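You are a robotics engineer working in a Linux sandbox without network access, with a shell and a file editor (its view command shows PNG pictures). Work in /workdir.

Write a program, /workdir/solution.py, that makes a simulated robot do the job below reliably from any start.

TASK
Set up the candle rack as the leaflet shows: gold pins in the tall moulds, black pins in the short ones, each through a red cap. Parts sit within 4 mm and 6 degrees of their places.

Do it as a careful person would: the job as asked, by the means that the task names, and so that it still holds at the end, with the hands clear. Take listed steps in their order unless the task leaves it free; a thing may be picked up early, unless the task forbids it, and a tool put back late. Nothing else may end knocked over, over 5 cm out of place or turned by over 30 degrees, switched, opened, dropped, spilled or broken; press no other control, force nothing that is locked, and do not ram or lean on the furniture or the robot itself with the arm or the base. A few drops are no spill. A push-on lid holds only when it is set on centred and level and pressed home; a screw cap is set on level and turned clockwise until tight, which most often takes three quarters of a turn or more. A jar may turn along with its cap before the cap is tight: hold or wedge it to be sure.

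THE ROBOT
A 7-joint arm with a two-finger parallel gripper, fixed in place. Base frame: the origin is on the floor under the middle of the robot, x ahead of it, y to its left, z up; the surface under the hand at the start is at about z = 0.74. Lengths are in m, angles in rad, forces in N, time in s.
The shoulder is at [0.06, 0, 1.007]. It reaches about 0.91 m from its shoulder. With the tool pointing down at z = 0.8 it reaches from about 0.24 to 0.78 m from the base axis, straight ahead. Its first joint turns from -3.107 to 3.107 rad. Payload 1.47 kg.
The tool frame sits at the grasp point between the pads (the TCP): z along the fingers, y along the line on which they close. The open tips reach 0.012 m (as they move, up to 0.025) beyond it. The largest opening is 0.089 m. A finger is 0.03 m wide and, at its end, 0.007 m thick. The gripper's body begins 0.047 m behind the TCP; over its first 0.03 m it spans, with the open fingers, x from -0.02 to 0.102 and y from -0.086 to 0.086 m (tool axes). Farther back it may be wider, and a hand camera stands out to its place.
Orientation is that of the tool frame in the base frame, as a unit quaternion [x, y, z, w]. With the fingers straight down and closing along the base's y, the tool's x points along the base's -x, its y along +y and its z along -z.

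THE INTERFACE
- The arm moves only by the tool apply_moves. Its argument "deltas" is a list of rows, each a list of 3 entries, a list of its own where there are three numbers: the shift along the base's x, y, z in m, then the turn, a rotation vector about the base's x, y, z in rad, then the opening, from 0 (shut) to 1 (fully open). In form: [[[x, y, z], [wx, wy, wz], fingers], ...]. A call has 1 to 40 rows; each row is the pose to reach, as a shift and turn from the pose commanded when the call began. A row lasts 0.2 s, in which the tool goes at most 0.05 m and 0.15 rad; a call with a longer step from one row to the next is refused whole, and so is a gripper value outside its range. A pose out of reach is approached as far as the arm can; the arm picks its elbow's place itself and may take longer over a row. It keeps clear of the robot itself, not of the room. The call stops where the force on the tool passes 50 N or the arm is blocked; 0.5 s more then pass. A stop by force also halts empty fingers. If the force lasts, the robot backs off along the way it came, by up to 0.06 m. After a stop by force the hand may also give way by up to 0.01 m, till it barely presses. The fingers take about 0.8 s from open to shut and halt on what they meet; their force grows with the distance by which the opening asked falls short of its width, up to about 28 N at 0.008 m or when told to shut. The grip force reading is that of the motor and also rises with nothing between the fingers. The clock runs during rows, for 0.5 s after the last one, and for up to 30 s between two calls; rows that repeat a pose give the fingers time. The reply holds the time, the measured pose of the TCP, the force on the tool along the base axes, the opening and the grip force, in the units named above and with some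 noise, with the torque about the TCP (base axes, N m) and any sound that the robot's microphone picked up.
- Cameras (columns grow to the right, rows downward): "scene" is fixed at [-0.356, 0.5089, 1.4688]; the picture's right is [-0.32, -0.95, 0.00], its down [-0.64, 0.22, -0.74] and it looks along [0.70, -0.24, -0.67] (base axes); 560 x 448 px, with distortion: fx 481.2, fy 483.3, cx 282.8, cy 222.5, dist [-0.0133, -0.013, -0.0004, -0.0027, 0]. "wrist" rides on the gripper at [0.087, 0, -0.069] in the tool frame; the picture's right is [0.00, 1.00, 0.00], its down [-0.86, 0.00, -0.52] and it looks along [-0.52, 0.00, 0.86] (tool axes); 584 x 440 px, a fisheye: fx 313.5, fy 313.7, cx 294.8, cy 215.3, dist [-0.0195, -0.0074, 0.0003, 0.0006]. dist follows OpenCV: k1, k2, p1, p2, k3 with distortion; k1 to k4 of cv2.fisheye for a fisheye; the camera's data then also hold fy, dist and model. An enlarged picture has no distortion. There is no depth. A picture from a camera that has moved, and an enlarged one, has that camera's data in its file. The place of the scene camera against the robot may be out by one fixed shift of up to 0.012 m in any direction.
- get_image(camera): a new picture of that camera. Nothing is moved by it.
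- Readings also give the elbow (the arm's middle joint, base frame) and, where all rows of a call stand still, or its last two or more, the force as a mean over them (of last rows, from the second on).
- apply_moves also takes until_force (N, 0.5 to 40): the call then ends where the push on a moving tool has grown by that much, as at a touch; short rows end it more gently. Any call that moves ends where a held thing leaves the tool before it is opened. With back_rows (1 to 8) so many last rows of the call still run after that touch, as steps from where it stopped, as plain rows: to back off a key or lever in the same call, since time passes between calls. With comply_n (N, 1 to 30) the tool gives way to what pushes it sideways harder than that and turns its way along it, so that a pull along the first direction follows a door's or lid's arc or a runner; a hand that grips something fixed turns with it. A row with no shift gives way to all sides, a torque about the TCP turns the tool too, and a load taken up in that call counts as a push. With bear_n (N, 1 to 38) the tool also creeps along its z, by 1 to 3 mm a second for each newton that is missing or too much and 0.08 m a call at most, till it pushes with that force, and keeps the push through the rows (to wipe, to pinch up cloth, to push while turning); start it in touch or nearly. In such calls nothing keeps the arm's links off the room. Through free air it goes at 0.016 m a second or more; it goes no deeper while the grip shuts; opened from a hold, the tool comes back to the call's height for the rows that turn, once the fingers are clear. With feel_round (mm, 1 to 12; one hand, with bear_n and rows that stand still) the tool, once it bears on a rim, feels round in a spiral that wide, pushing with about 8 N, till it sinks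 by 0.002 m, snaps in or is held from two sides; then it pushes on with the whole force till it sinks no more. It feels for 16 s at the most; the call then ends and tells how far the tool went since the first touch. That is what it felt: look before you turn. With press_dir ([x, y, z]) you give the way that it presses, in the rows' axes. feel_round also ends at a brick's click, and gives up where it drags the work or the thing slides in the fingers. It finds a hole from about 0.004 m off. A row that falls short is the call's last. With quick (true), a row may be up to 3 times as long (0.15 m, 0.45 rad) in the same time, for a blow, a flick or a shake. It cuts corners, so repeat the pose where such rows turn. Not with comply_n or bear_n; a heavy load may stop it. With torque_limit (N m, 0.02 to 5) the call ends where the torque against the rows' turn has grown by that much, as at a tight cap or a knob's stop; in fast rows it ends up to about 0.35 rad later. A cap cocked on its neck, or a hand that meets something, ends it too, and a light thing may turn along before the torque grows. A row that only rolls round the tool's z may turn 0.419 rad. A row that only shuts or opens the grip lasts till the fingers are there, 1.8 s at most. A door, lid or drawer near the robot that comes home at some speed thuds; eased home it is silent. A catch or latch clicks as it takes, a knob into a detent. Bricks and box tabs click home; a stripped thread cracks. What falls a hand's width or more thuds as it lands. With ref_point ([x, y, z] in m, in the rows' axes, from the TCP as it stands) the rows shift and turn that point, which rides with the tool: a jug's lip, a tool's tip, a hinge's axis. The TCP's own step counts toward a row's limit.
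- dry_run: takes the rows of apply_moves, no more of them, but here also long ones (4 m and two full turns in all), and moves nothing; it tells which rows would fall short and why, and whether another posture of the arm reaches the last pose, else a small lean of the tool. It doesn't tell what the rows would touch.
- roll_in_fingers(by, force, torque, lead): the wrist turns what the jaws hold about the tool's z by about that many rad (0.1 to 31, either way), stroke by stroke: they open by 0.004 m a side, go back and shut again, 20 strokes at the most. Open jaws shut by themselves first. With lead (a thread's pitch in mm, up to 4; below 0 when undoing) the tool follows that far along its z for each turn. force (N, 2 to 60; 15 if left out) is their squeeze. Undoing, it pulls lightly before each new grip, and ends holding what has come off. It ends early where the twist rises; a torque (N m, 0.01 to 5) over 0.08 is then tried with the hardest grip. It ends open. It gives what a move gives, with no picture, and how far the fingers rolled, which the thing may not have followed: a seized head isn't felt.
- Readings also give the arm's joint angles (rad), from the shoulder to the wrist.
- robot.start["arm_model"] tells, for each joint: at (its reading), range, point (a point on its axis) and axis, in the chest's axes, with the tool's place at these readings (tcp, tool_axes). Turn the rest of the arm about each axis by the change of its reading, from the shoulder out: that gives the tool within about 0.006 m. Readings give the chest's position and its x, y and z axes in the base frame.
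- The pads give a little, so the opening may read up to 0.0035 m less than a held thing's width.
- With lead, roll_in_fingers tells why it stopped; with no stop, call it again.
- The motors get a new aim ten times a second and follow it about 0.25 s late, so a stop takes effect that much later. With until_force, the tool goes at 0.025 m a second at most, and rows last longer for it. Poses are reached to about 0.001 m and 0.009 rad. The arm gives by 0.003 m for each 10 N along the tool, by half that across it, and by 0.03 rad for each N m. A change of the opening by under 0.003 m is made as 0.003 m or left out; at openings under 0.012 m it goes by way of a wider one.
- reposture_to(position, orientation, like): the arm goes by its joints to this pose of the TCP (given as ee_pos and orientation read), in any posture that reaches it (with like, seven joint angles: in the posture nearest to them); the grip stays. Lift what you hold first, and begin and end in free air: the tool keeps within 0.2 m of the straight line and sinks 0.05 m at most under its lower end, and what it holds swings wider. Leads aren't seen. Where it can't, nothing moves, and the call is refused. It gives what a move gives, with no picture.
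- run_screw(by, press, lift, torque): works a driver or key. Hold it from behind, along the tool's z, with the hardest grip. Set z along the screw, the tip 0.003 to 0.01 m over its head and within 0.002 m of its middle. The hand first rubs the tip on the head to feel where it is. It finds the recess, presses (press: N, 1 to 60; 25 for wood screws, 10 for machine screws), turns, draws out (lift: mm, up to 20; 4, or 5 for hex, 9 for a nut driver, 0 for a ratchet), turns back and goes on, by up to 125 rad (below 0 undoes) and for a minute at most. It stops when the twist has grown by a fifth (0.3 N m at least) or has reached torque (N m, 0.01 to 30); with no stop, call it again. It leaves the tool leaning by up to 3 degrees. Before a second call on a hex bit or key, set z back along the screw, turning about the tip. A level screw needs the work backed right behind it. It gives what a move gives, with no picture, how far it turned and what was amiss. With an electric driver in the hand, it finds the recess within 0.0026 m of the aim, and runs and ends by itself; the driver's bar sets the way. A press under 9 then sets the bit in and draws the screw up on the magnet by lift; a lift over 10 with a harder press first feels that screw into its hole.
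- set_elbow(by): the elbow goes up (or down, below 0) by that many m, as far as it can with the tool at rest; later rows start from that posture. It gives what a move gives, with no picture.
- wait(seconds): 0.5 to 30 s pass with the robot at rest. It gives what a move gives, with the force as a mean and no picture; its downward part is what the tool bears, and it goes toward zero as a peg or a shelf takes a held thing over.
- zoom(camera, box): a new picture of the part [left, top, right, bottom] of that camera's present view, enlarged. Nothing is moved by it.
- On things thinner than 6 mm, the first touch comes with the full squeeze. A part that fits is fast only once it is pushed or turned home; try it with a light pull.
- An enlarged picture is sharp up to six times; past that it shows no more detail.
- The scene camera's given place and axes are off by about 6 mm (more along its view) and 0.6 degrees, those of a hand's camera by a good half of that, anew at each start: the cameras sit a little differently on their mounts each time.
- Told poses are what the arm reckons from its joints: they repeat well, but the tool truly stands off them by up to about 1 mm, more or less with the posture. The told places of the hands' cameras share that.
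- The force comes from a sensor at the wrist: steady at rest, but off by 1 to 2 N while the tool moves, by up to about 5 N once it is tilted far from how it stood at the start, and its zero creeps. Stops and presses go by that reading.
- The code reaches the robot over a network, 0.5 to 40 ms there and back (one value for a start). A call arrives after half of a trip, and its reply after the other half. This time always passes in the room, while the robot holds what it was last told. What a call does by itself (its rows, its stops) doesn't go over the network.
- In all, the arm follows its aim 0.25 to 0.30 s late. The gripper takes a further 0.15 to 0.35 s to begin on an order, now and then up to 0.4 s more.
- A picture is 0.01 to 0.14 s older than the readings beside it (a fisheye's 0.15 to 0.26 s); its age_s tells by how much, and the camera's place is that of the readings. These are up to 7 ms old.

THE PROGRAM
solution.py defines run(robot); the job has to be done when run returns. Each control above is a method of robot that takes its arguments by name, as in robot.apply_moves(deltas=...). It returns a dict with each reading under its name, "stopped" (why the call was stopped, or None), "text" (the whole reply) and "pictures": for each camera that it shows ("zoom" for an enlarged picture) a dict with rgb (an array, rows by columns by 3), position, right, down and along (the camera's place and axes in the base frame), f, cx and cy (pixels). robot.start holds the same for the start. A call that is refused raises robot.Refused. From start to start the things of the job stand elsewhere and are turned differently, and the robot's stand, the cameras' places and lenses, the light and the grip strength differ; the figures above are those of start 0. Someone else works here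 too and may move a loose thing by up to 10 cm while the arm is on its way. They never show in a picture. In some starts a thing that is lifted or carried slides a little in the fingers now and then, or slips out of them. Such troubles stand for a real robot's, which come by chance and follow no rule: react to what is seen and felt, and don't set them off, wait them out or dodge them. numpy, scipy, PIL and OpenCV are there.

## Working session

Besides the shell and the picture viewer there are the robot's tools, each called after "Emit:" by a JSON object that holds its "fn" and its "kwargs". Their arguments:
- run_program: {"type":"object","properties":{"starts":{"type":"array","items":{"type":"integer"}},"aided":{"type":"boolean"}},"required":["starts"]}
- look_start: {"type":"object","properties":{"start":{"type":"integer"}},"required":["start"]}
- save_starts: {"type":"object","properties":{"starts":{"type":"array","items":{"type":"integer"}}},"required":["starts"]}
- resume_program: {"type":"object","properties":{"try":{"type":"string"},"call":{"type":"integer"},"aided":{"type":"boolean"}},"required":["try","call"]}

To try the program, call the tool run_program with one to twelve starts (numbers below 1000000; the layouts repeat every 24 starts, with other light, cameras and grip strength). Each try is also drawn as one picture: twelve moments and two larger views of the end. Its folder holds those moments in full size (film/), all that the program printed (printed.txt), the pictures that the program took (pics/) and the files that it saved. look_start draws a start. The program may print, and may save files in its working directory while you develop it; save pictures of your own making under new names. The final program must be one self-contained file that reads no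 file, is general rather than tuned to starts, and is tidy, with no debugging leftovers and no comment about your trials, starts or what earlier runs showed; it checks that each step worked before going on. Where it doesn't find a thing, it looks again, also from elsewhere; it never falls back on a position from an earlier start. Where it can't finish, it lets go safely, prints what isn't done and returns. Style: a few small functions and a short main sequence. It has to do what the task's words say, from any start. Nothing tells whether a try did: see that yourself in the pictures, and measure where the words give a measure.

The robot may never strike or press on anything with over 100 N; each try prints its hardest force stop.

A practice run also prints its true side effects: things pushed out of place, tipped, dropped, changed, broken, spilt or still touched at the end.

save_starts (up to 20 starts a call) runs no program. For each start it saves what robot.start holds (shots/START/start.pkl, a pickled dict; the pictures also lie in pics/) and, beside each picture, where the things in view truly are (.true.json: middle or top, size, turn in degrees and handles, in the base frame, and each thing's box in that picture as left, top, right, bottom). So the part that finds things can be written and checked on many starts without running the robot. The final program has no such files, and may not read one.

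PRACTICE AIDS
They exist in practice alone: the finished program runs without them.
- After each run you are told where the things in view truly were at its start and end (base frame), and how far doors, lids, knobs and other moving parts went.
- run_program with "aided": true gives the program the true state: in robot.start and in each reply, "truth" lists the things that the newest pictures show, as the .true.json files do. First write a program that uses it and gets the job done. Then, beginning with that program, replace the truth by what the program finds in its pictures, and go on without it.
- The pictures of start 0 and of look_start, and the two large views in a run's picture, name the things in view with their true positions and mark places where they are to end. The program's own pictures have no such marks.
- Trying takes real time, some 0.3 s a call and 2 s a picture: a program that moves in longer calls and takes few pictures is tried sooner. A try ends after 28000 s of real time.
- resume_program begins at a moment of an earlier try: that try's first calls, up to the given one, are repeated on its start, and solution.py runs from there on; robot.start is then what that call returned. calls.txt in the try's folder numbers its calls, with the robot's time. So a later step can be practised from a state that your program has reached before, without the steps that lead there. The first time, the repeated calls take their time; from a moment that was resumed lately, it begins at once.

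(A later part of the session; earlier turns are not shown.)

```bash
cd /workdir; ls; wc -l src/*.py; cat mk.sh; cat src/a_geometry.py
```

```text
dev
lay.py
lg.sh
m.png
m2.png
m3.png
mk.sh
mont.py
old
pics
probelib.py
runs
shots
solution.py
src
start0
sum.sh
  196 src/a_geometry.py
  297 src/b_vision.py
  214 src/c_arm.py
  171 src/d_bench.py
  372 src/e_job.py
   92 src/z_debug.py
 1342 total
#!/bin/sh
cd /workdir; if [ "$1" = final ]; then cat src/[a-y]_*.py > solution.py; else cat src/[a-z]_*.py > solution.py; fi; python3 -c "import ast;ast.parse(open('/workdir/solution.py').read())"; wc -l solution.py
"""Sets up the candle rack: plate, moulds, pins and caps, in the order of the leaflet.

Things are found and measured by fitting their edges in pictures of the wrist camera.
A pose is a 4 x 4 matrix; a thing's own frame has its origin in the middle of its underside.
"""
import contextlib
import itertools

import cv2
import numpy as np
from scipy.ndimage import maximum_filter
from scipy.spatial.transform import Rotation

MM = 0.001
DEG = np.pi / 180
UP = np.array([0.0, 0.0, 1.0])
UPRIGHT, LYING, UPSIDE_DOWN = range(3)


class Trouble(Exception):
    """A step did not work out."""


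# ---------------------------------------------------------------- geometry

def pose(position=(0, 0, 0), turn=(0, 0, 0)):
    T = np.eye(4)
    T[:3, :3] = cv2.Rodrigues(np.array(turn, float))[0]
    T[:3, 3] = position
    return T


def shifted(T, by):
    return pose(by) @ T


def apply(T, points):
    return np.asarray(points) @ T[:3, :3].T + T[:3, 3]


def inverse(T):
    return np.linalg.inv(T)


def unit(v):
    return v / (np.linalg.norm(v, axis=-1, keepdims=True) + 1e-12)


def wrap(angle):
    return (angle + np.pi) % (2 * np.pi) - np.pi


def yaw_of(T):
    return np.arctan2(T[1, 0], T[0, 0])


def facing(T, yaw):
    """The pose, or the same half a turn round, whichever is nearer to that yaw."""
    return T if np.cos(yaw_of(T) - yaw) > 0 else T @ pose(turn=np.pi * UP)


def lean_of(T):
    return np.arccos(np.clip(T[2, 2], -1, 1))


def posture_of(T):
    """UPRIGHT, LYING or UPSIDE_DOWN."""
    return round(lean_of(T) / (90 * DEG))


def is_aslant(T):
    return abs(T[2, 2]) < np.cos(8 * DEG)


def apart(A, B):
    """Level distance between two poses."""
    return np.linalg.norm(A[:2, 3] - B[:2, 3])


def box(x0, x1, y0, y1, z0, z1):
    return [(x0 + x1) / 2, (y0 + y1) / 2, (z0 + z1) / 2,
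            abs(x1 - x0) / 2, abs(y1 - y0) / 2, (z1 - z0) / 2, 0, 0]


def disc(radius, z0, z1, x=0, y=0, hole=False):
    return [x, y, (z0 + z1) / 2, radius, radius, (z1 - z0) / 2, 1, hole]


class Shape:
    """Upright boxes and discs, less holes (given in mm), and the level edges that they have."""

    def __init__(self, *parts):
        parts = np.array(parts, float)
        self.centres, self.halves = parts[:, :3] * MM, parts[:, 3:6] * MM
        self.round, self.hole = parts[:, 6] > 0, parts[:, 7] > 0
        self.low = (self.centres - self.halves).min(0)
        self.high = (self.centres + self.halves).max(0)
        outlines = [self._outline(k, side) for k in range(len(parts)) for side in (1, -1)]
        self.points, self.normals, self.on_top = (np.concatenate(a) for a in zip(*outlines))

    def _outline(self, k, side):
        a, b, c = self.halves[k]
        if self.round[k]:
            angles = np.linspace(0, 2 * np.pi, int(12 + a / MM * 2), endpoint=False)
            normals = np.stack([np.cos(angles), np.sin(angles), 0 * angles], 1)
            points = a * normals
        else:
            xs, ys = (np.linspace(4 * MM - h, h - 4 * MM, int(2 + h / MM / 3)) for h in (a, b))
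            rows = [(x, s * b, 0, 0, s, 0) for s in (1, -1) for x in xs]
            rows += [(s * a, y, 0, s, 0, 0) for s in (1, -1) for y in ys]
            points, normals = np.hsplit(np.array(rows), 2)
        return (points + self.centres[k] + side * c * UP, -normals if self.hole[k] else normals,
                np.full(len(points), side > 0))

    def distance(self, points):
        """Signed distance of points from the surface."""
        q = np.abs(points[..., None, :] - self.centres)
        e = q - self.halves
        e[..., self.round, 0] = np.hypot(q[..., 0], q[..., 1])[..., self.round] - self.halves[self.round, 0]
        e[..., self.round, 1] = -1
        e[..., self.hole, 2] -= 2 * MM
        d = np.linalg.norm(np.maximum(e, 0), axis=-1) + np.minimum(e.max(-1), 0)
        return np.maximum(d[..., ~self.hole].min(-1), -d[..., self.hole].min(-1, initial=1))

    def skin(self, spacing=7 * MM):
        """Points spread over the surface."""
        clouds = []
        for centre, half, is_round in zip(*(a[~self.hole] for a in (self.centres, self.halves, self.round))):
            grid = np.array(list(itertools.product(*(np.linspace(-1, 1, int(2 + 2 * h / spacing)) for h in half))))
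            grid = grid[np.abs(grid).max(1) == 1]
            if is_round:
                grid[:, :2] /= np.maximum(1, np.hypot(grid[:, :1], grid[:, 1:2]))
            clouds.append(centre + grid * half)
        return np.concatenate(clouds)


class Thing:
    def __init__(self, kind, T, shape=None):
        self.kind, self.T, self.shape = kind, T, shape or SHAPES[kind]

    @property
    def middle(self):
        return apply(self.T, (self.shape.low + self.shape.high) / 2)

    @property
    def top(self):
        return apply(self.T, self.shape.points)[:, 2].max()

    def turned_over(self):
        """The same, end for end."""
        return Thing(self.kind, self.T @ pose(self.shape.high[2] * UP, (0, np.pi, 0)))

    def distance(self, points, within=0.05):
        """Distance of points (base frame) from the thing; exact up to `within`."""
        local = apply(inverse(self.T), points)
        near = ((local > self.shape.low - within) & (local < self.shape.high + within)).all(-1)
        d = np.full(near.shape, float(within))
        d[near] = np.minimum(self.shape.distance(local[near]), within)
        return d

    def room(self, others):
        """Distance from the nearest of the others, up to 0.05 m; below 0 where they overlap."""
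        skin = apply(self.T, self.shape.skin())
        return min((other.distance(skin).min() for other in others), default=0.05)

    def is_apart_from(self, others):
        """Whether it neither cuts into one of the others nor is one of them over again."""
        return self.room(others) > -5 * MM and all(np.linalg.norm(self.middle - t.middle) > 0.025 for t in others)


# ---------------------------------------------------------------- the kit and the hand

HOLES = [(x, y) for y in (37, -37) for x in (-74, 0, 74)]
COUNTS = {'plate': 1, 'tall mould': 3, 'short mould': 3, 'gold pin': 3, 'black pin': 3, 'cap': 6}
SHAPES = {
    'rack': Shape(box(-128, 128, -72, 72, 4, 24), box(106, 128, -72, 72, 24, 54), box(-128, -106, -72, 72, 24, 54),
                  disc(3, 54, 71, x=117), disc(3, 54, 71, x=-117)),
    'plate': Shape(box(-128, 128, -70, 70, 0, 9), *(disc(23, 0, 9, x, y, hole=True) for x, y in HOLES),
                   *(disc(4.6, 0, 9, x, hole=True) for x in (117, -117))),
    'tall mould': Shape(disc(22, 0, 110), disc(19, 4, 108.8, hole=True)),
    'short mould': Shape(disc(22, 0, 72), disc(19, 4, 70.8, hole=True)),
    'gold pin': Shape(disc(18, 0, 3), disc(2, 3, 130)),
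    'black pin': Shape(disc(18, 0, 3), disc(2, 3, 92)),
    'cap': Shape(disc(26, 0, 13), disc(19, 9, 13, hole=True), disc(23, 0, 7, hole=True)),
    'trestle': Shape(box(-44, -30, -60, 60, -14, 0), box(30, 44, -60, 60, -14, 0), box(-59, 59, -6, 6, -14, 0)),
    'leaflet': Shape(box(-212, 212, 0, 200, 0, 20), *(box(-225, 225, z / 2, 200, z, z + 20) for z in range(20, 300, 20))),
    'patch': Shape(disc(90, 0, 40)),
}


def resting(kind, place, heading, posture):
    """The pose of a part with its middle over that place, tipped toward the heading; between two postures it leans."""
    shape = SHAPES[kind]
    droop = np.arctan2(shape.high[0] - 2 * MM, shape.high[2]) if 'pin' in kind and posture == LYING else 0
    T = pose(place, heading * UP) @ pose(turn=(0, posture * 90 * DEG + droop, 0)) @ pose(-shape.high[2] / 2 * UP)
    return shifted(T, (place[2] - apply(T, shape.points)[:, 2].min()) * UP)
```

```bash
cd /workdir; cat src/b_vision.py
```

```text
def fingertip(opening):
    """How far the fingertips reach beyond the TCP at that opening."""
    return np.interp(opening / MM, [0, 18, 36, 49, 58, 71, 89], [24, 24.7, 23.9, 22.4, 20.9, 18.2, 12]) * MM


def hand_shape(opening):
    """The gripper and its camera in the tool frame."""
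    pad, tip = opening / 2 / MM, fingertip(opening) / MM
    finger = [(15, 7, 13, 0), (15, 13, 36, 13), (13, 21, 52, 36), (9, 34, 62, 46), (8, 48 - pad / 8, 95, 56)]
    return Shape(*(box(-x, x, s * pad, s * (pad + y), tip - back, tip - front)
                   for x, y, back, front in finger for s in (1, -1)),
                 box(-23, 23, -50, 50, -85, -47), box(-40, 40, -52, 52, -230, -85),
                 box(-56, -30, -18, 18, -130, -78), box(71, 103, -12, 12, -88, -54), box(40, 80, -6, 6, -125, -80))


# ---------------------------------------------------------------- vision

class View:
    """A picture, its camera, and what of the robot stands in it. `mount` corrects the camera's told pose."""

    def __init__(self, picture, mount, hand=()):
        self.picture, self.mount, self.hand = picture, mount, list(hand)
        self.image = cv2.GaussianBlur(picture['rgb'].astype(np.float32), (0, 0), 0.8)
        self.told = pose(picture['position'])
        self.told[:3, :3] = Rotation.from_matrix(np.transpose([picture[k] for k in ('right', 'down', 'along')])).as_matrix()

    @property
    def eye(self):
        return (self.told @ self.mount)[:3, 3]

    def project(self, points, mount=None):
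        q = apply(inverse(self.told @ (self.mount if mount is None else mount)), points)
        if self.picture.get('model') == 'fisheye':
            r = np.hypot(q[..., 0], q[..., 1]) + 1e-9
            angle = np.minimum(np.arctan2(r, q[..., 2]), 1.5)
            scale = angle * np.polyval([*self.picture['dist'][::-1], 1], angle ** 2) / r
        else:
            scale = 1 / np.maximum(q[..., 2], MM)
        f = self.picture['f']
        return q[..., :2] * scale[..., None] * [f, self.picture.get('fy', f)] + [self.picture['cx'], self.picture['cy']]

    def sample(self, pixels, image=None):
        pixels = pixels.astype(np.float32)
        return cv2.remap(self.image if image is None else image, pixels[..., 0], pixels[..., 1],
                         cv2.INTER_LINEAR, borderMode=cv2.BORDER_REPLICATE)

    def frames(self, points):
        pixels = self.project(points)
        return ((pixels > 4) & (pixels < np.array(self.image.shape[1::-1]) - 5)).all(-1)

    def sees(self, points, others=(), own=None, margin=MM):
        """Which points lie in the picture, hidden neither by the hand, nor by others, nor by their own thing."""
        seen, ways = self.frames(points), unit(self.eye - points)
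        lengths = np.linalg.norm(points - self.eye, axis=1, keepdims=True) - 0.04
        steps = np.minimum(np.arange(2.5 * MM, lengths.max(initial=0.01), MM + margin), lengths)[..., None]
        for thing, gap in [(t, margin) for t in (*self.hand, *others)] + [(own, -0.1 * MM)] * bool(own):
            size = np.linalg.norm(thing.shape.high - thing.shape.low) / 2 + gap
            near = seen & (np.linalg.norm(np.cross(thing.middle - points, ways), axis=1) < size)
            seen[near] = thing.distance(points[near, None] + ways[near, None] * steps[near], 2 * margin).min(1) > gap
        return seen

    def colour(self, points):
        return np.median(self.sample(self.project(points)[None])[0], axis=0)

    def directions(self, blur):
        """The direction of the picture's edges, as a doubled angle, spread over so many pixels."""
        down, right = np.gradient(self.image, axis=(0, 1))
        field = np.dstack([(right ** 2 - down ** 2).sum(-1), 2 * (right * down).sum(-1)])
        return cv2.GaussianBlur(field / (np.linalg.norm(field, axis=-1, keepdims=True) + 30), (0, 0), blur)

    def edges_near(self, points, tangents, reach):
        """The picture's edges within `reach` (m) of a model's: their pixels and normals, and which were found."""
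        pixels = self.project(points)
        along = unit(self.project(points + 0.1 * MM * tangents) - pixels)
        across = along[:, ::-1] * [1, -1]
        span = max(2.0, reach * self.picture['f'] / np.linalg.norm(points.mean(0) - self.eye))
        steps = np.arange(-np.ceil(span) - 2, np.ceil(span) + 2.1, 0.5)
        line = pixels[:, None] + steps[:, None] * across[:, None]
        profile = sum(self.sample(line + k * along[:, None]) for k in (-2, -1, 0, 1, 2)) / 5
        slope = np.linalg.norm(profile[:, 2:] - profile[:, :-2], axis=-1)
        before, middle, after, steps = slope[:, :-2], slope[:, 1:-1], slope[:, 2:], steps[2:-2]
        peaks = middle * (middle >= before) * (middle > after)
        best = np.arange(len(points)), (peaks * np.exp(-(steps / span) ** 2)).argmax(1)
        bend = np.minimum(before[best] - 2 * middle[best] + after[best], -1e-6)
        offset = steps[best[1]] + np.clip(0.25 * (before[best] - after[best]) / bend, -0.5, 0.5)
        return pixels + offset[:, None] * across, across, peaks[best] > 2.5


def visible_edges(thing, view, others, every=1):
    """Points and tangents, in the thing's frame, of those of its edges and flanks that the view shows."""
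    shape = thing.shape
    eye = apply(inverse(thing.T), view.eye)
    ways = unit(eye - shape.points)
    keep = (shape.on_top == (ways[:, 2] > 0)) | ((shape.normals * ways).sum(1) > 0.05)
    points, tangents = shape.points[keep], np.cross(UP, shape.normals[keep])
    for k in np.flatnonzero(shape.round & ~shape.hole & (shape.halves[:, 2] > 0.02)):
        (radius, _, half), level = shape.halves[k], (eye - shape.centres[k]) * [1, 1, 0]
        angle = np.arccos(min(1, radius / np.linalg.norm(level)))
        flanks = [shape.centres[k] + radius * apply(pose(turn=side * angle * UP), unit(level)) + z * UP
                  for side in (1, -1) for z in np.arange(2 * MM - half, half - 4 * MM, 4 * MM)]
        points, tangents = np.vstack([points, flanks]), np.vstack([tangents, [UP] * len(flanks)])
    seen = view.sees(apply(thing.T, points[::every]), others, thing)
    return points[::every][seen], tangents[::every][seen]


def solve(residuals, count, scale):
    """Robust least squares; the unknowns are in units of their prior spread."""
    x = np.zeros(count)
    r0 = residuals(x)
    J = np.stack([(residuals(0.01 * e) - r0) / 0.01 for e in np.eye(count)], 1)
    for _ in range(12):
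        weight = 0.1 / scale ** 2 / (1 + ((r0 + J @ x) / scale) ** 2) ** 2
        x = -np.linalg.solve(J.T * weight @ J + np.eye(count), J.T * weight @ r0)
    return x


def fit(thing, views, spread, others=(), reaches=(3, 1.5, 0.7, 0.4), mount_spread=(0,) * 6):
    """Moves a thing (by about `spread`: mm and degrees in its own frame) till its edges lie on those in the views.

    With a mount_spread the camera's mount is fitted too. Returns which of its edge points match.
    """
    spreads = np.array([*spread, *mount_spread]) * np.tile([MM] * 3 + [DEG] * 3, 2)
    free = np.flatnonzero(spreads)
    models = [(view, *visible_edges(thing, view, others)) for view in views]
    models = [model for model in models if len(model[1]) > 8]
    if not models:
        return np.array([False])
    mount, top = views[0].mount, thing.shape.high[2] * UP

    def changes(x):
        d = np.zeros(12)
        d[free] = x * spreads[free]
        return thing.T @ pose(top + d[:3], d[3:6]) @ pose(-top), mount @ pose(d[6:9], d[9:])

    def residuals(x):
        T, M = changes(x)
        return np.concatenate([np.where(found, ((view.project(apply(T, points), M) - pixels) * across).sum(1), 1e3)
                               for (view, points, _), (pixels, across, found) in zip(models, matches)])

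    for reach in reaches:
        matches = [view.edges_near(apply(thing.T, points), tangents @ thing.T[:3, :3].T, reach * MM)
                   for view, points, tangents in models]
        pixel = np.mean([np.linalg.norm(thing.T[:3, 3] - view.eye) / view.picture['f'] for view, _, _ in models])
        scale = max(0.7, 0.5 * reach * MM / pixel)
        thing.T, mount[:] = changes(solve(residuals, len(free), scale))
    return np.abs(residuals(np.zeros(len(free)))) < max(0.8, 0.35 * MM / pixel)


def likeliest(things, views, spread, others=(), **options):
    """Fits each of the things and returns the one that explains the views best, after the share of it that matches."""
    matches, thing = max(((fit(thing, views, spread, others, **options), thing) for thing in things),
                         key=lambda pair: (pair[0] - 0.4).sum())
    return matches.sum() / (len(matches) + 10), thing


def seek(kind, views, poses, axes, reach, others=()):
    """Tries a kind at these poses, each shifted by up to `reach` along two axes. Returns the most promising things."""
    steps = np.linspace(-reach, reach, 25)
    shifts = np.array(list(itertools.product(steps, steps))) @ axes
    scores = np.zeros((len(poses), len(shifts)))
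    for view in views:
        field = view.directions(reach / 20 * view.picture['f'] / np.linalg.norm(poses[0][:3, 3] - view.eye))
        for score, T in zip(scores, poses):
            points, tangents = visible_edges(Thing(kind, T), view, others, every=1 + len(poses) // 200)
            if len(points) > 8:
                points, tangents = apply(T, points), tangents @ T[:3, :3].T
                x, y = unit(view.project(points + 0.1 * MM * tangents) - view.project(points)).T
                seen = view.sample(view.project(points + shifts[:, None]), field)
                score += (seen[..., 0] * (y * y - x * x) - seen[..., 1] * 2 * x * y).sum(1) / len(points) ** 0.5
    peaks = scores * (scores == maximum_filter(scores.reshape(-1, 25, 25), (1, 3, 3)).reshape(scores.shape))
    best = zip(*np.unravel_index(np.argsort(-peaks, axis=None)[:60], peaks.shape))
    things = [Thing(kind, shifted(poses[k], shifts[n])) for k, n in best]
    return [t for t in things if t.is_apart_from(others)][:8]


# For each kind: the mix of red, green and blue in which it outshines the mat, the heights of its plainest
# edges above the table (mm), the height at which it rests (mm), and a test of the colour just inside these edges.
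LOOKS = {
    'plate': ((1, -0.5, -0.5), (23,), 14, lambda r, g, b: r > 1.15 * g),
    'rack': ((1, 0, 0), (24, 54), 0, lambda r, g, b: r > 1.2 * b),
    'leaflet': ((0.3, 0, 0.7), (0,), 0, lambda r, g, b: min(r, b) > 0.75 * g > 60),
    'tall mould': ((1, 0, 0), (110,), 0, lambda r, g, b: r < 1.4 * g and b > 0.7 * g),
    'short mould': ((1, 0, 0), (72,), 0, lambda r, g, b: r < 1.4 * g and b > 0.7 * g),
    'gold pin': ((1, 0, -0.5), (3,), 0, lambda r, g, b: b < 0.6 * g and r < 1.8 * g),
    'black pin': ((1.5, -2, 0), (3,), 0, lambda r, g, b: 0.75 * g < r < 1.35 * g and 0.75 * g < b < 110),
    'cap': ((1, -0.5, -0.5), (13,), 0, lambda r, g, b: r > 1.7 * g),
}


def level_grid(centre, z, span, step):
    axis = np.arange(-span, span, step)
    return np.stack(np.meshgrid(centre[0] + axis, centre[1] + axis, [z]), -1)[:, :, 0]


def spot(kind, views, table, centre, span, step, yaws=(0.0,), count=1):
    """Slides a kind's outline over the views, as seen from above. Returns the best (score, thing) pairs."""
    tint, heights, rest, _ = LOOKS[kind]
    shape, contrast = SHAPES[kind], 30 if kind == 'leaflet' else 8
    grid = level_grid(centre, table, span, step)
    fields, outlines = [], []
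    for height in heights:
        plane, field, cover = grid + height * MM * UP, 0, 0
        for view in views:
            framed = view.frames(plane)[..., None]
            tinted = cv2.GaussianBlur(view.picture['rgb'] @ np.float32(tint), (0, 0), step / (3 * MM))
            flat = cv2.GaussianBlur(view.sample(view.project(plane), tinted), (0, 0), 0.6)
            slope = np.stack(np.gradient(flat)[::-1], -1) * framed
            field, cover = field + slope / np.sqrt((slope ** 2).sum(-1, keepdims=True) + contrast ** 2), cover + framed
        fields.append(np.float32(field / np.maximum(1, cover)))
        level = (np.abs(shape.points[:, 2] - (height - rest) * MM) < 1.5 * MM) & (shape.on_top == (height > 0))
        level &= shape.distance(shape.points + MM * (2 * UP - shape.normals)) > 0 if height else shape.points[:, 1] == 0
        outlines.append((shape.points[level], shape.normals[level]))
    radius = int(np.hypot(*shape.high[:2]) / step) + 2
    scores = np.zeros((len(yaws), *grid.shape[:2]), np.float32)
    for score, yaw in zip(scores, yaws):
        turn = pose(turn=yaw * UP)
        for field, (points, normals) in zip(fields, outlines):
            kernel = np.zeros((2 * radius + 1, 2 * radius + 1, 2), np.float32)
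            columns, rows = (np.rint(apply(turn, points)[:, :2] / step).astype(int) + radius).T
            np.add.at(kernel, (rows, columns), -apply(turn, normals)[:, :2] / sum(len(p) for p, _ in outlines))
            score += sum(cv2.filter2D(field[..., k], -1, kernel[..., k], borderType=cv2.BORDER_CONSTANT) for k in (0, 1))
    best, found = scores.max(0), []
    for _ in range(count):
        at = np.unravel_index(best.argmax(), best.shape)
        found.append((best[at], Thing(kind, pose(grid[at] + rest * MM * UP, yaws[scores[:, at[0], at[1]].argmax()] * UP))))
        cv2.circle(best, (int(at[1]), int(at[0])), int(0.02 / step), -1, -1)
    return found


def spot_parts(views, table, known, least=0.6):
    """The moulds, pins and caps that stand on the table in these views, apart from the known things."""
    candidates = [(score, part, view) for kind in COUNTS if kind != 'plate' for view in views
                  for score, part in spot(kind, [view], table, view.eye, 0.39, 1.5 * MM, count=COUNTS[kind] + 3)
                  if score > least]
    parts = []
    for score, part, view in sorted(candidates, key=lambda c: -c[0]):
        colour_fits, shape = LOOKS[part.kind][3], part.shape
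        rim = shape.on_top & (np.hypot(*shape.points.T[:2]) > shape.high[0] - 0.1 * MM)
        inset = 1.5 * MM if 'mould' in part.kind else 3.5 * MM
        face = apply(part.T, shape.points[rim] - inset * shape.normals[rim])
        if (all(apart(part.T, other.T) > 0.03 for other in parts) and colour_fits(*view.colour(face))
                and view.sees(face, known + parts).mean() > 0.6
                and all(other.distance(face).min() > 0 for other in known)):
            fit(part, [view], (2, 2, 0, 0, 0, 0), known + parts, reaches=(1.5, 1))
            parts.append(part)
    return parts


def tealness(image):
    return (image[..., 1:].min(-1) - image[..., 0]) / (image.sum(-1) + 20)


def right_way_round(mould, views, others):
    """The lying mould, or the same end for end: its closed end mirrors the mat, its open end is grey."""
    ring, vote = Shape(disc(10, 0, 0)).points, 0
    for view, end in itertools.product(views, (1, -1)):
        face = apply(mould.T, ring + (end > 0) * mould.shape.high[2] * UP)
        facing_view = end * unit(view.eye - face.mean(0)) @ mould.T[:3, 2]
        if facing_view > 0.16 and view.sees(face, others).all():
            vote += end * facing_view * (tealness(view.colour(face)) - 0.033)
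    return mould.turned_over() if vote > 0 else mould


def off_mat(view):
    """Which pixels do not show the teal mat."""
    teal, light = tealness(view.image), view.image.sum(-1)
    usual = cv2.medianBlur(np.uint8(light / 3), 15) * 3.0
    return np.uint8((teal < 0.45 * np.median(teal[teal > 0.04])) | (light < 0.7 * usual))


def mat_outline(views, grid):
    """The polygon round all points of the grid that show as mat."""
    shown = sum(view.frames(grid) & (view.sample(view.project(grid), off_mat(view)) == 0) for view in views)
    wide = cv2.morphologyEx(np.uint8(shown > 0), cv2.MORPH_OPEN, np.ones((9, 9)))
    return cv2.convexHull(np.float32(grid[wide > 0][:, :2]))


def depth_in(outline, points):
    return np.array([cv2.pointPolygonTest(outline, (x, y), True) for x, y in points[:, :2]])


def strays(views, grid, outline, known):
    """The places where something that is not known hides the mat, the largest first."""
    hides, shows = np.zeros((2, *grid.shape[:2]), int)
    inside = depth_in(outline, grid.reshape(-1, 3)).reshape(hides.shape) > 0.015
    for view in views:
        framed = inside & view.frames(grid) & (np.linalg.norm(grid - view.eye, axis=-1) < 0.6)
        off = framed & (view.sample(view.project(grid), off_mat(view)) > 0)
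        unknown = off.copy()
        unknown[off] = view.sees(grid[off], known, margin=0.01)
        unknown = cv2.dilate(np.uint8(unknown), np.ones((5, 5))) > 0
        hides, shows = hides + unknown, shows + (framed & ~off & ~unknown)
    count, labels = cv2.connectedComponents(np.uint8((hides > 1) & (hides > shows)))
    blobs = sorted((grid[labels == k] for k in range(1, count)), key=len, reverse=True)
    return [blob.mean(0) for blob in blobs if len(blob) > 30]
```

```bash
cd /workdir; cat src/c_arm.py src/d_bench.py
```

```text
# ---------------------------------------------------------------- the arm

SHOULDER = np.array([0.06, 0.0, 1.007])
FULL_OPENING = 0.0888
FINGERS_DOWN = np.diag([1.0, -1.0, -1.0, 1.0])
MOST_TWIST, MOST_LEAN, MOST_BEND = 140 * DEG, 64 * DEG, 108 * DEG


def bearing(position):
    return np.arctan2(*(position - SHOULDER)[1::-1])


def radius_of(position):
    return np.hypot(*(position - SHOULDER)[:2])


def around(angle, radius, z):
    return np.array([SHOULDER[0] + radius * np.cos(angle), SHOULDER[1] + radius * np.sin(angle), z])


def hand_pose(position, twist=0.0, lean=0.0):
    """With no twist the camera is on the side away from the robot; with a lean the fingers point to that side."""
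    return pose(position, (bearing(position) + twist) * UP) @ pose(turn=(0, -lean, 0)) @ FINGERS_DOWN


def twist_of(T):
    return wrap(yaw_of(T) - bearing(T[:3, 3]))


def wrist_of(T):
    """The wrist joint lies 0.247 m behind the TCP and 0.076 m off its axis, toward the shoulder."""
    behind = apply(T, (0, 0, -0.247))
    return behind + 0.076 * unit(np.cross(T[:3, 2], np.cross(SHOULDER - behind, T[:3, 2])))


def reachable(T):
    return np.linalg.norm(wrist_of(T) - SHOULDER) < 0.637


def comfortable(T):
    lean, (wrist, *_, elbow) = lean_of(T @ FINGERS_DOWN), forearm(T)
    return (reachable(T) and abs(twist_of(T)) < MOST_TWIST and lean < MOST_LEAN
            and unit(wrist - elbow) @ T[:3, 2] > np.cos(MOST_BEND)
            and radius_of(apply(T, (0, 0, -0.247))) > 0.2 + 0.15 * np.sin(lean))


def forearm(T):
    """Points on the forearm's axis, with the elbow up."""
    wrist = wrist_of(T)
    elbow = (wrist + SHOULDER) / 2 + np.sqrt(max(0, 0.32 ** 2 - np.sum((wrist - SHOULDER) ** 2) / 4)) * UP
    return np.linspace(wrist, elbow, 8)


def within_reach(T):
    """The pose, moved toward the robot or away from it till the arm can reach it."""
    inward = unit((SHOULDER - T[:3, 3]) * [1, 1, 0])
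    while not reachable(T):
        T = shifted(T, 2 * MM * inward)
    return shifted(T, min(0, radius_of(apply(T, (0, 0, -0.247))) - 0.19) * inward)


def sweep(A, B, step=0.03):
    """Poses from A to B, round the shoulder, that start and end gently."""
    def polar(T):
        rest = pose(turn=-yaw_of(T) * UP) @ T @ FINGERS_DOWN
        return np.array([bearing(T[:3, 3]), radius_of(T[:3, 3]), T[2, 3], twist_of(T), *cv2.Rodrigues(rest[:3, :3])[0][:, 0]])

    a, b = polar(A), polar(B)
    d = b - a
    length = np.linalg.norm([d[0] * max(a[1], b[1]), d[1], d[2]])
    turn = max(abs(d[0] + d[3]), abs(d[3])) + np.linalg.norm(d[4:])
    count = int(np.ceil(np.pi / 2 * max(length / step, turn / 0.13)))
    way = [a + d * (1 - np.cos(np.pi * k / count)) / 2 for k in range(1, count + 1)]
    return [within_reach(pose(around(*c[:3]), (c[0] + c[3]) * UP) @ pose(turn=c[4:]) @ FINGERS_DOWN) for c in way]


def clearance(poses, skin, things):
    """The least distance of the things from the forearm and from a skin (tool frame) at these poses of the tool."""
    points, axis = np.concatenate([apply(T, skin) for T in poses]), np.concatenate([forearm(T) for T in poses])
    return min((min(t.distance(points, 0.03).min(), t.distance(axis, 0.085).min() - 0.055) for t in things), default=0.03)


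class Arm:
    """The robot, and what it holds: `held` lies at `grip` in the tool frame."""

    def __init__(self, robot):
        self.robot, self.mount = robot, np.eye(4)
        self.held, self.grip, self.opening, self.cramped = None, None, FULL_OPENING, False
        self.note(robot.start)
        self.camera = inverse(self.T) @ View(robot.start['pictures']['wrist'], self.mount).told
        self.lens = robot.start['pictures']['wrist']

    def note(self, reply):
        self.T, self.width, self.joints = pose(reply['ee_pos']), reply['width'], reply['joint angles']
        self.T[:3, :3] = Rotation.from_quat(reply['orientation']).as_matrix()
        if self.held:
            self.held.T = self.T @ self.grip

    def call(self, control, **arguments):
        """Runs a move, unless it is refused. Returns whether the asked force stopped it; any other stop is trouble."""
        try:
            reply = getattr(self.robot, control)(**arguments)
        except self.robot.Refused:
            return False
        self.note(reply)
        stop = reply['stopped'] or ''
        self.cramped = 'blocked' in stop and 'robot' in stop
        if 'left the tool' in stop:
            kind, self.held = self.held.kind if self.held else 'part', None
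            raise Trouble(f'the {kind} slipped out of the fingers')
        if stop and 'as was asked' not in stop:
            raise Trouble(stop)
        return bool(stop)

    def is_at(self, T):
        return np.abs((self.T - T) * [1, 1, 1, 3]).max() < 0.03

    def follow(self, poses, **options):
        """Moves through the poses, as far as the arm can. Returns whether the asked force stopped the move."""
        for first in range(0, len(poses), 38):
            rows = [[(T[:3, 3] - self.T[:3, 3]).tolist(), cv2.Rodrigues(T[:3, :3] @ self.T[:3, :3].T)[0][:, 0].tolist(),
                     self.opening / FULL_OPENING] for T in poses[first:first + 38]]
            if self.call('apply_moves', deltas=rows + rows[-1:] * 2, **options):
                return True
            if not self.is_at(poses[first + len(rows) - 1]):
                break
        return False

    def unfold(self):
        """Goes to a place high over the table in the plain posture, elbow up."""
        if not self.cramped:
            self.rise(max(0.01, 1.05 - self.T[2, 3]))
        T = hand_pose(around(bearing(self.T[:3, 3]), 0.4, 1.1))
        for _ in range(2):
            self.call('reposture_to', position=T[:3, 3].tolist(), like=[bearing(T[:3, 3]), -0.4, 0, 2.0, 0, 1.4, 0],
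                      orientation=Rotation.from_matrix(T[:3, :3]).as_quat().tolist())
            if self.is_at(T):
                return
            self.follow(sweep(self.T, T))

    def open(self, opening):
        self.opening, self.held = min(opening, FULL_OPENING), None
        self.follow([self.T])

    def shut(self):
        self.opening = 0.0
        self.follow([self.T] * 3)

    def skin(self):
        points = hand_shape(max(self.width, 0)).skin()
        return np.vstack([points, apply(self.grip, self.held.shape.skin())]) if self.held else points

    def route(self, goal, things, floor):
        """Poses up till the hand and its load are above `floor` and clear of the things, across, and down to the goal."""
        skin = self.skin()
        lowest = min((skin @ T[2, :3]).min() for T in (self.T, goal))
        for height in floor - lowest + np.arange(0, 0.35, 0.025):
            up, over = (shifted(T, max(0, height - T[2, 3]) * UP) for T in (self.T, goal))
            across = sweep(up, over)
            if clearance(across + [within_reach(over)], skin, things) > 0.015:
                return sweep(self.T, up, 0.02) + across + sweep(over, goal, 0.025)
        raise Trouble('there is no free way for the hand')

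    def travel(self, goal, things, floor):
        """Follows the route to the goal, and keeps the arm from winding itself up on the way."""
        for attempt in range(2):
            wound = abs(self.joints[2]) > 1.5 or abs(self.joints[4]) > 1.6 and lean_of(self.T @ FINGERS_DOWN) < 0.5
            if attempt or wound or self.cramped:
                self.unfold()
            self.follow(self.route(goal, things, floor))
            if self.is_at(within_reach(goal)):
                if abs(self.joints[2]) > 0.4:
                    self.call('set_elbow', by=0.2)
                return
        raise Trouble('the arm fell short of its aim')

    def bring(self, goal, point=(0, 0, 0), tolerance=0.4 * MM):
        """Goes to a goal nearby, level at the greater height, and corrects till that point of the tool is there."""
        rise = (goal[2, 3] - self.T[2, 3]) * UP
        corner = shifted(self.T, rise) if rise[2] > 0 else shifted(goal, -rise)
        self.follow(sweep(self.T, corner, 0.015) + sweep(corner, goal, 0.015))
        for _ in range(5):
            error = apply(goal, point) - apply(self.T, point)
            if np.linalg.norm(error * [1, 1, 0.2]) < tolerance:
                break
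            if not self.is_at(goal):
                raise Trouble('the arm fell short of its aim')
            self.follow([shifted(self.T, 0.8 * error)])

    def lower(self, depth, force):
        """Goes down by that depth, slowly at both ends. Returns whether a touch stopped it."""
        slow = np.arange(1, 10) * MM
        depths = np.linspace(0, depth, int(depth / MM) + 2)[1:] if depth < 0.03 else \
            [*slow, *np.linspace(0.01, depth - 0.01, 19), *(depth - slow[-2::-1]), depth]
        return self.follow([shifted(self.T, -d * UP) for d in depths], until_force=force)

    def rise(self, height):
        self.follow(sweep(self.T, shifted(self.T, height * UP), 0.015))

    def look(self, *things):
        """A view from the wrist: the whole picture, or an enlarged one of these things."""
        hand = [Thing('hand', self.T, hand_shape(max(self.width, 0)))]
        if not things:
            return View(self.robot.get_image(camera='wrist')['pictures']['wrist'], self.mount, hand)
        wide = View(self.lens, self.mount)
        wide.told = self.T @ self.camera
        pixels = np.concatenate([wide.project(apply(thing.T, thing.shape.points)) for thing in things])
        size = np.array(wide.image.shape[1::-1])
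        half = np.clip(np.ptp(pixels, axis=0).max() / 2 + 22, 48, 200)
        middle = np.clip((pixels.min(0) + pixels.max(0)) / 2, half, size - half)
        frame = [int(v) for v in (*(middle - half), *(middle + half))]
        return View(self.robot.zoom(camera='wrist', box=frame)['pictures']['zoom'], self.mount, hand)


# ---------------------------------------------------------------- what stands where

class Bench:
    """What is known of the table: `fixed` things, the `built` rack with all that is in it, and `loose` parts."""

    def __init__(self, arm):
        self.arm, self.table, self.mat = arm, 0.74, None
        self.fixed, self.built, self.loose = [], [], []
        self.sector = self.mat_sector(View(arm.robot.start['pictures']['scene'], np.eye(4)))
        self.centre = around(np.mean(self.sector), 0.45, 0)

    def others(self, *but):
        return [t for t in self.fixed + self.built + self.loose if t not in but]

    def missing(self):
        """The kinds of which not all parts are accounted for."""
        return [kind for kind, count in COUNTS.items() if sum(t.kind == kind for t in self.others()) < count]

    def travel(self, goal):
        self.arm.travel(goal, self.others(), self.table + 0.15)

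    def mat_sector(self, view):
        """The bearings between which the scene camera shows the mat."""
        angles = np.arange(-130, 131, 5) * DEG
        points = np.array([[around(a, r, self.table) for r in np.arange(0.3, 0.75, 0.02)] for a in angles])
        on_mat = angles[((tealness(view.sample(view.project(points))) > 0.04) & view.frames(points)).mean(1) > 0.2]
        return (on_mat.min(), on_mat.max()) if len(on_mat) > 8 else (-90 * DEG, 90 * DEG)

    def overview(self, attempt=0):
        """Views from a far and a near row along the mat; later attempts look from other places."""
        angles = np.linspace(self.sector[0] + 0.2, self.sector[1] - 0.2, 4 + attempt)
        if bearing(self.arm.T[:3, 3]) > angles.mean():
            angles = angles[::-1]
        views = []
        self.arm.shut()
        for radius, lean, row in [(0.54 - 0.04 * (attempt % 2), 25, angles), (0.34, 20 - 14 * attempt, angles[::-1])]:
            for angle in row:
                self.travel(hand_pose(around(angle, radius, self.table + 0.34), 0, lean * DEG))
                views.append(self.arm.look())
        return views

    def circle(self, thing, stations=((120, 0), (0, 0), (-120, 0))):
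        """Enlarged views of a thing, with the hand at each of these twists and leans (degrees)."""
        views, skin = [], self.arm.skin()
        for twist, lean in stations:
            T = within_reach(hand_pose(thing.middle, twist * DEG, lean * DEG) @ pose(-apply(self.arm.camera, (0, 0, 0.31))))
            while clearance([T], skin, self.others()) < 0.02:
                T = within_reach(shifted(T, 0.02 * UP))
            self.travel(T)
            views.append(self.arm.look(thing))
        return views

    def find(self, kind, views, yaws=np.arange(0, 180, 3) * DEG, raised=0.0):
        return spot(kind, views, self.table + raised, self.centre, 0.65, 4 * MM, yaws)[0][1]

    def calibrate(self):
        """Fits the wrist camera's mount and the table's height on the plate, seen from all sides."""
        for attempt in range(3):
            views = self.overview(attempt)
            plate = self.find('plate', views)
            both = self.circle(plate, [(0, 25), (60, 0), (120, 0), (0, 0), (-60, 0), (-120, 0)]) + views
            self.arm.mount[:] = np.eye(4)
            fit(plate, both, (10, 10, 10, 0, 0, 3), reaches=(15, 12, 10, 8, 6, 4, 3, 1.5, 0.7, 0.4),
                mount_spread=(5, 5, 8, 1, 1, 1))
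            if fit(plate, both, (1, 1, 1, 0, 0, 1), reaches=(0.7, 0.4), mount_spread=(1,) * 6).mean() > 0.6:
                self.table = plate.T[2, 3] - LOOKS['plate'][2] * MM
                self.fixed = [Thing('trestle', plate.T)]
                self.mat = mat_outline(views, level_grid(self.centre, self.table, 0.7, 4 * MM))
                return views
        raise Trouble('the plate was not found')

    def find_rack(self, views):
        """Finds the rack, with its y pointing away from the robot, and the leaflet behind it."""
        for attempt in range(1, 4):
            rack = self.find('rack', views)
            if fit(rack, views, (5, 5, 0, 0, 0, 2), reaches=(6, 3, 2, 1)).mean() > 0.4:
                away = bearing(rack.T[:3, 3]) - np.pi / 2
                self.built = [Thing('rack', facing(rack.T, away))]
                self.fixed.append(self.find('leaflet', views, away + np.arange(-70, 70, 1.5) * DEG))
                return
            views = self.overview(attempt)
        raise Trouble('the rack was not found')

    def shift_rack(self, change):
        for thing in self.built:
            thing.T = change @ thing.T

    def follow_rack(self, views):
        """Finds the rack again, by its plate once that is on."""
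        old = self.built[:2][-1]
        found = self.find(old.kind, views, raised=40 * MM * (old.kind == 'plate'))
        guesses = [Thing(old.kind, old.T), Thing(old.kind, facing(found.T, yaw_of(old.T)))]
        share, new = likeliest(guesses, views, (5, 5, 0, 0, 0, 2), self.built[2:], reaches=(6, 3, 2, 1))
        if share > 0.35:
            self.shift_rack(new.T @ inverse(old.T))

    def find_plate(self, views):
        """Finds the plate on its trestle, on the table, on the rack or aslant."""
        guesses = [self.find('plate', views, raised=z * MM) for z in (0, -14, 15, 30, 45)]
        share, plate = likeliest(guesses, views, (5, 5, 8, 6, 6, 3), self.built, reaches=(10, 8, 6, 4, 3, 2, 1, 1))
        if share > 0.45:
            self.loose.append(plate)

    def identify(self, place, views, least):
        """Finds which of the missing parts rests near that place, and how: flat, or else leaning on something."""
        headings, others = np.arange(0, 360, 10) * DEG, self.others()
        flat = [(0, UPRIGHT), (0, UPSIDE_DOWN), *itertools.product(headings, [LYING])]
        leaning = list(itertools.product(headings, np.arange(10, 130, 10) / 90))
        guesses = []
        for rests, enough in (flat, 0.55), (leaning, least):
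            for kind in set(self.missing()) - {'plate'}:
                guesses += seek(kind, views, [resting(kind, place, *rest) for rest in rests], np.eye(3)[:2], 0.045, others)
            if guesses:
                share, part = likeliest(guesses, views, (3, 3, 3, 3, 3, 0), others, reaches=(6, 4, 3, 1.5, 1, 0.7))
                if share > enough and part.is_apart_from(others):
                    lying_mould = 'mould' in part.kind and posture_of(part.T) == LYING
                    self.loose.append(right_way_round(part, views, others) if lying_mould else part)
                    return
                guesses = [part]

    def find_fallen(self, views):
        """Looks closely at whatever else lies on the mat, while a part is missing."""
        grid, visited = level_grid(self.centre, self.table + 8 * MM, 0.7, 4 * MM), []
        while self.missing() and len(visited) < 10:
            places = [p for p in strays(views, grid, self.mat, self.others())
                      if radius_of(p) < 0.9 and all(np.linalg.norm(p - q) > 0.015 for q in visited)]
            if not places:
                break
            visited.append(places[0])
            self.arm.open(FULL_OPENING)
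            place = places[0] - 8 * MM * UP
            self.identify(place, self.circle(Thing('patch', pose(place))), 0.38)

    def survey(self, views=None):
        """Finds the rack and all loose parts anew. While one is missing: looks from other places, then on the plate."""
        for attempt in range(3):
            views = views or self.overview(attempt)
            self.loose = []
            self.follow_rack(views)
            if 'plate' in self.missing():
                self.find_plate(views)
            for part in spot_parts(views, self.table, self.others()):
                if part.kind in self.missing():
                    self.loose.append(part)
            self.find_fallen(views)
            if not self.missing():
                return
            views = None
        for plate in self.built[1:2]:
            self.arm.open(FULL_OPENING)
            views = self.circle(plate)
            for x, y in HOLES:
                self.identify(apply(plate.T, np.array([x, y, 9]) * MM), views, 0.49)

    def notice(self, view):
        """Takes note of parts that stand where none was known."""
        for part in spot_parts([view], self.table, self.others(), least=0.75):
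            if all(apart(part.T, t.T) > 0.02 for t in self.loose):
                self.loose.append(part)

    def free_spots(self, part):
        """Places for the part on the mat, well in reach; the roomiest and nearest first."""
        spots = np.array([around(a, r, self.table) for a in np.arange(*self.sector, 2 * DEG) for r in np.arange(0.38, 0.67, 0.02)])
        room = np.min([t.distance(spots + 3 * MM * UP, 0.12) for t in self.others(part)], axis=0)
        worth = np.minimum(room, depth_in(self.mat, spots) - 0.04) - 0.05 * np.linalg.norm(spots - part.middle, axis=1)
        for _ in range(12):
            best = spots[worth.argmax()]
            worth[np.linalg.norm(spots - best, axis=1) < 0.05] = -1
            yield best
```

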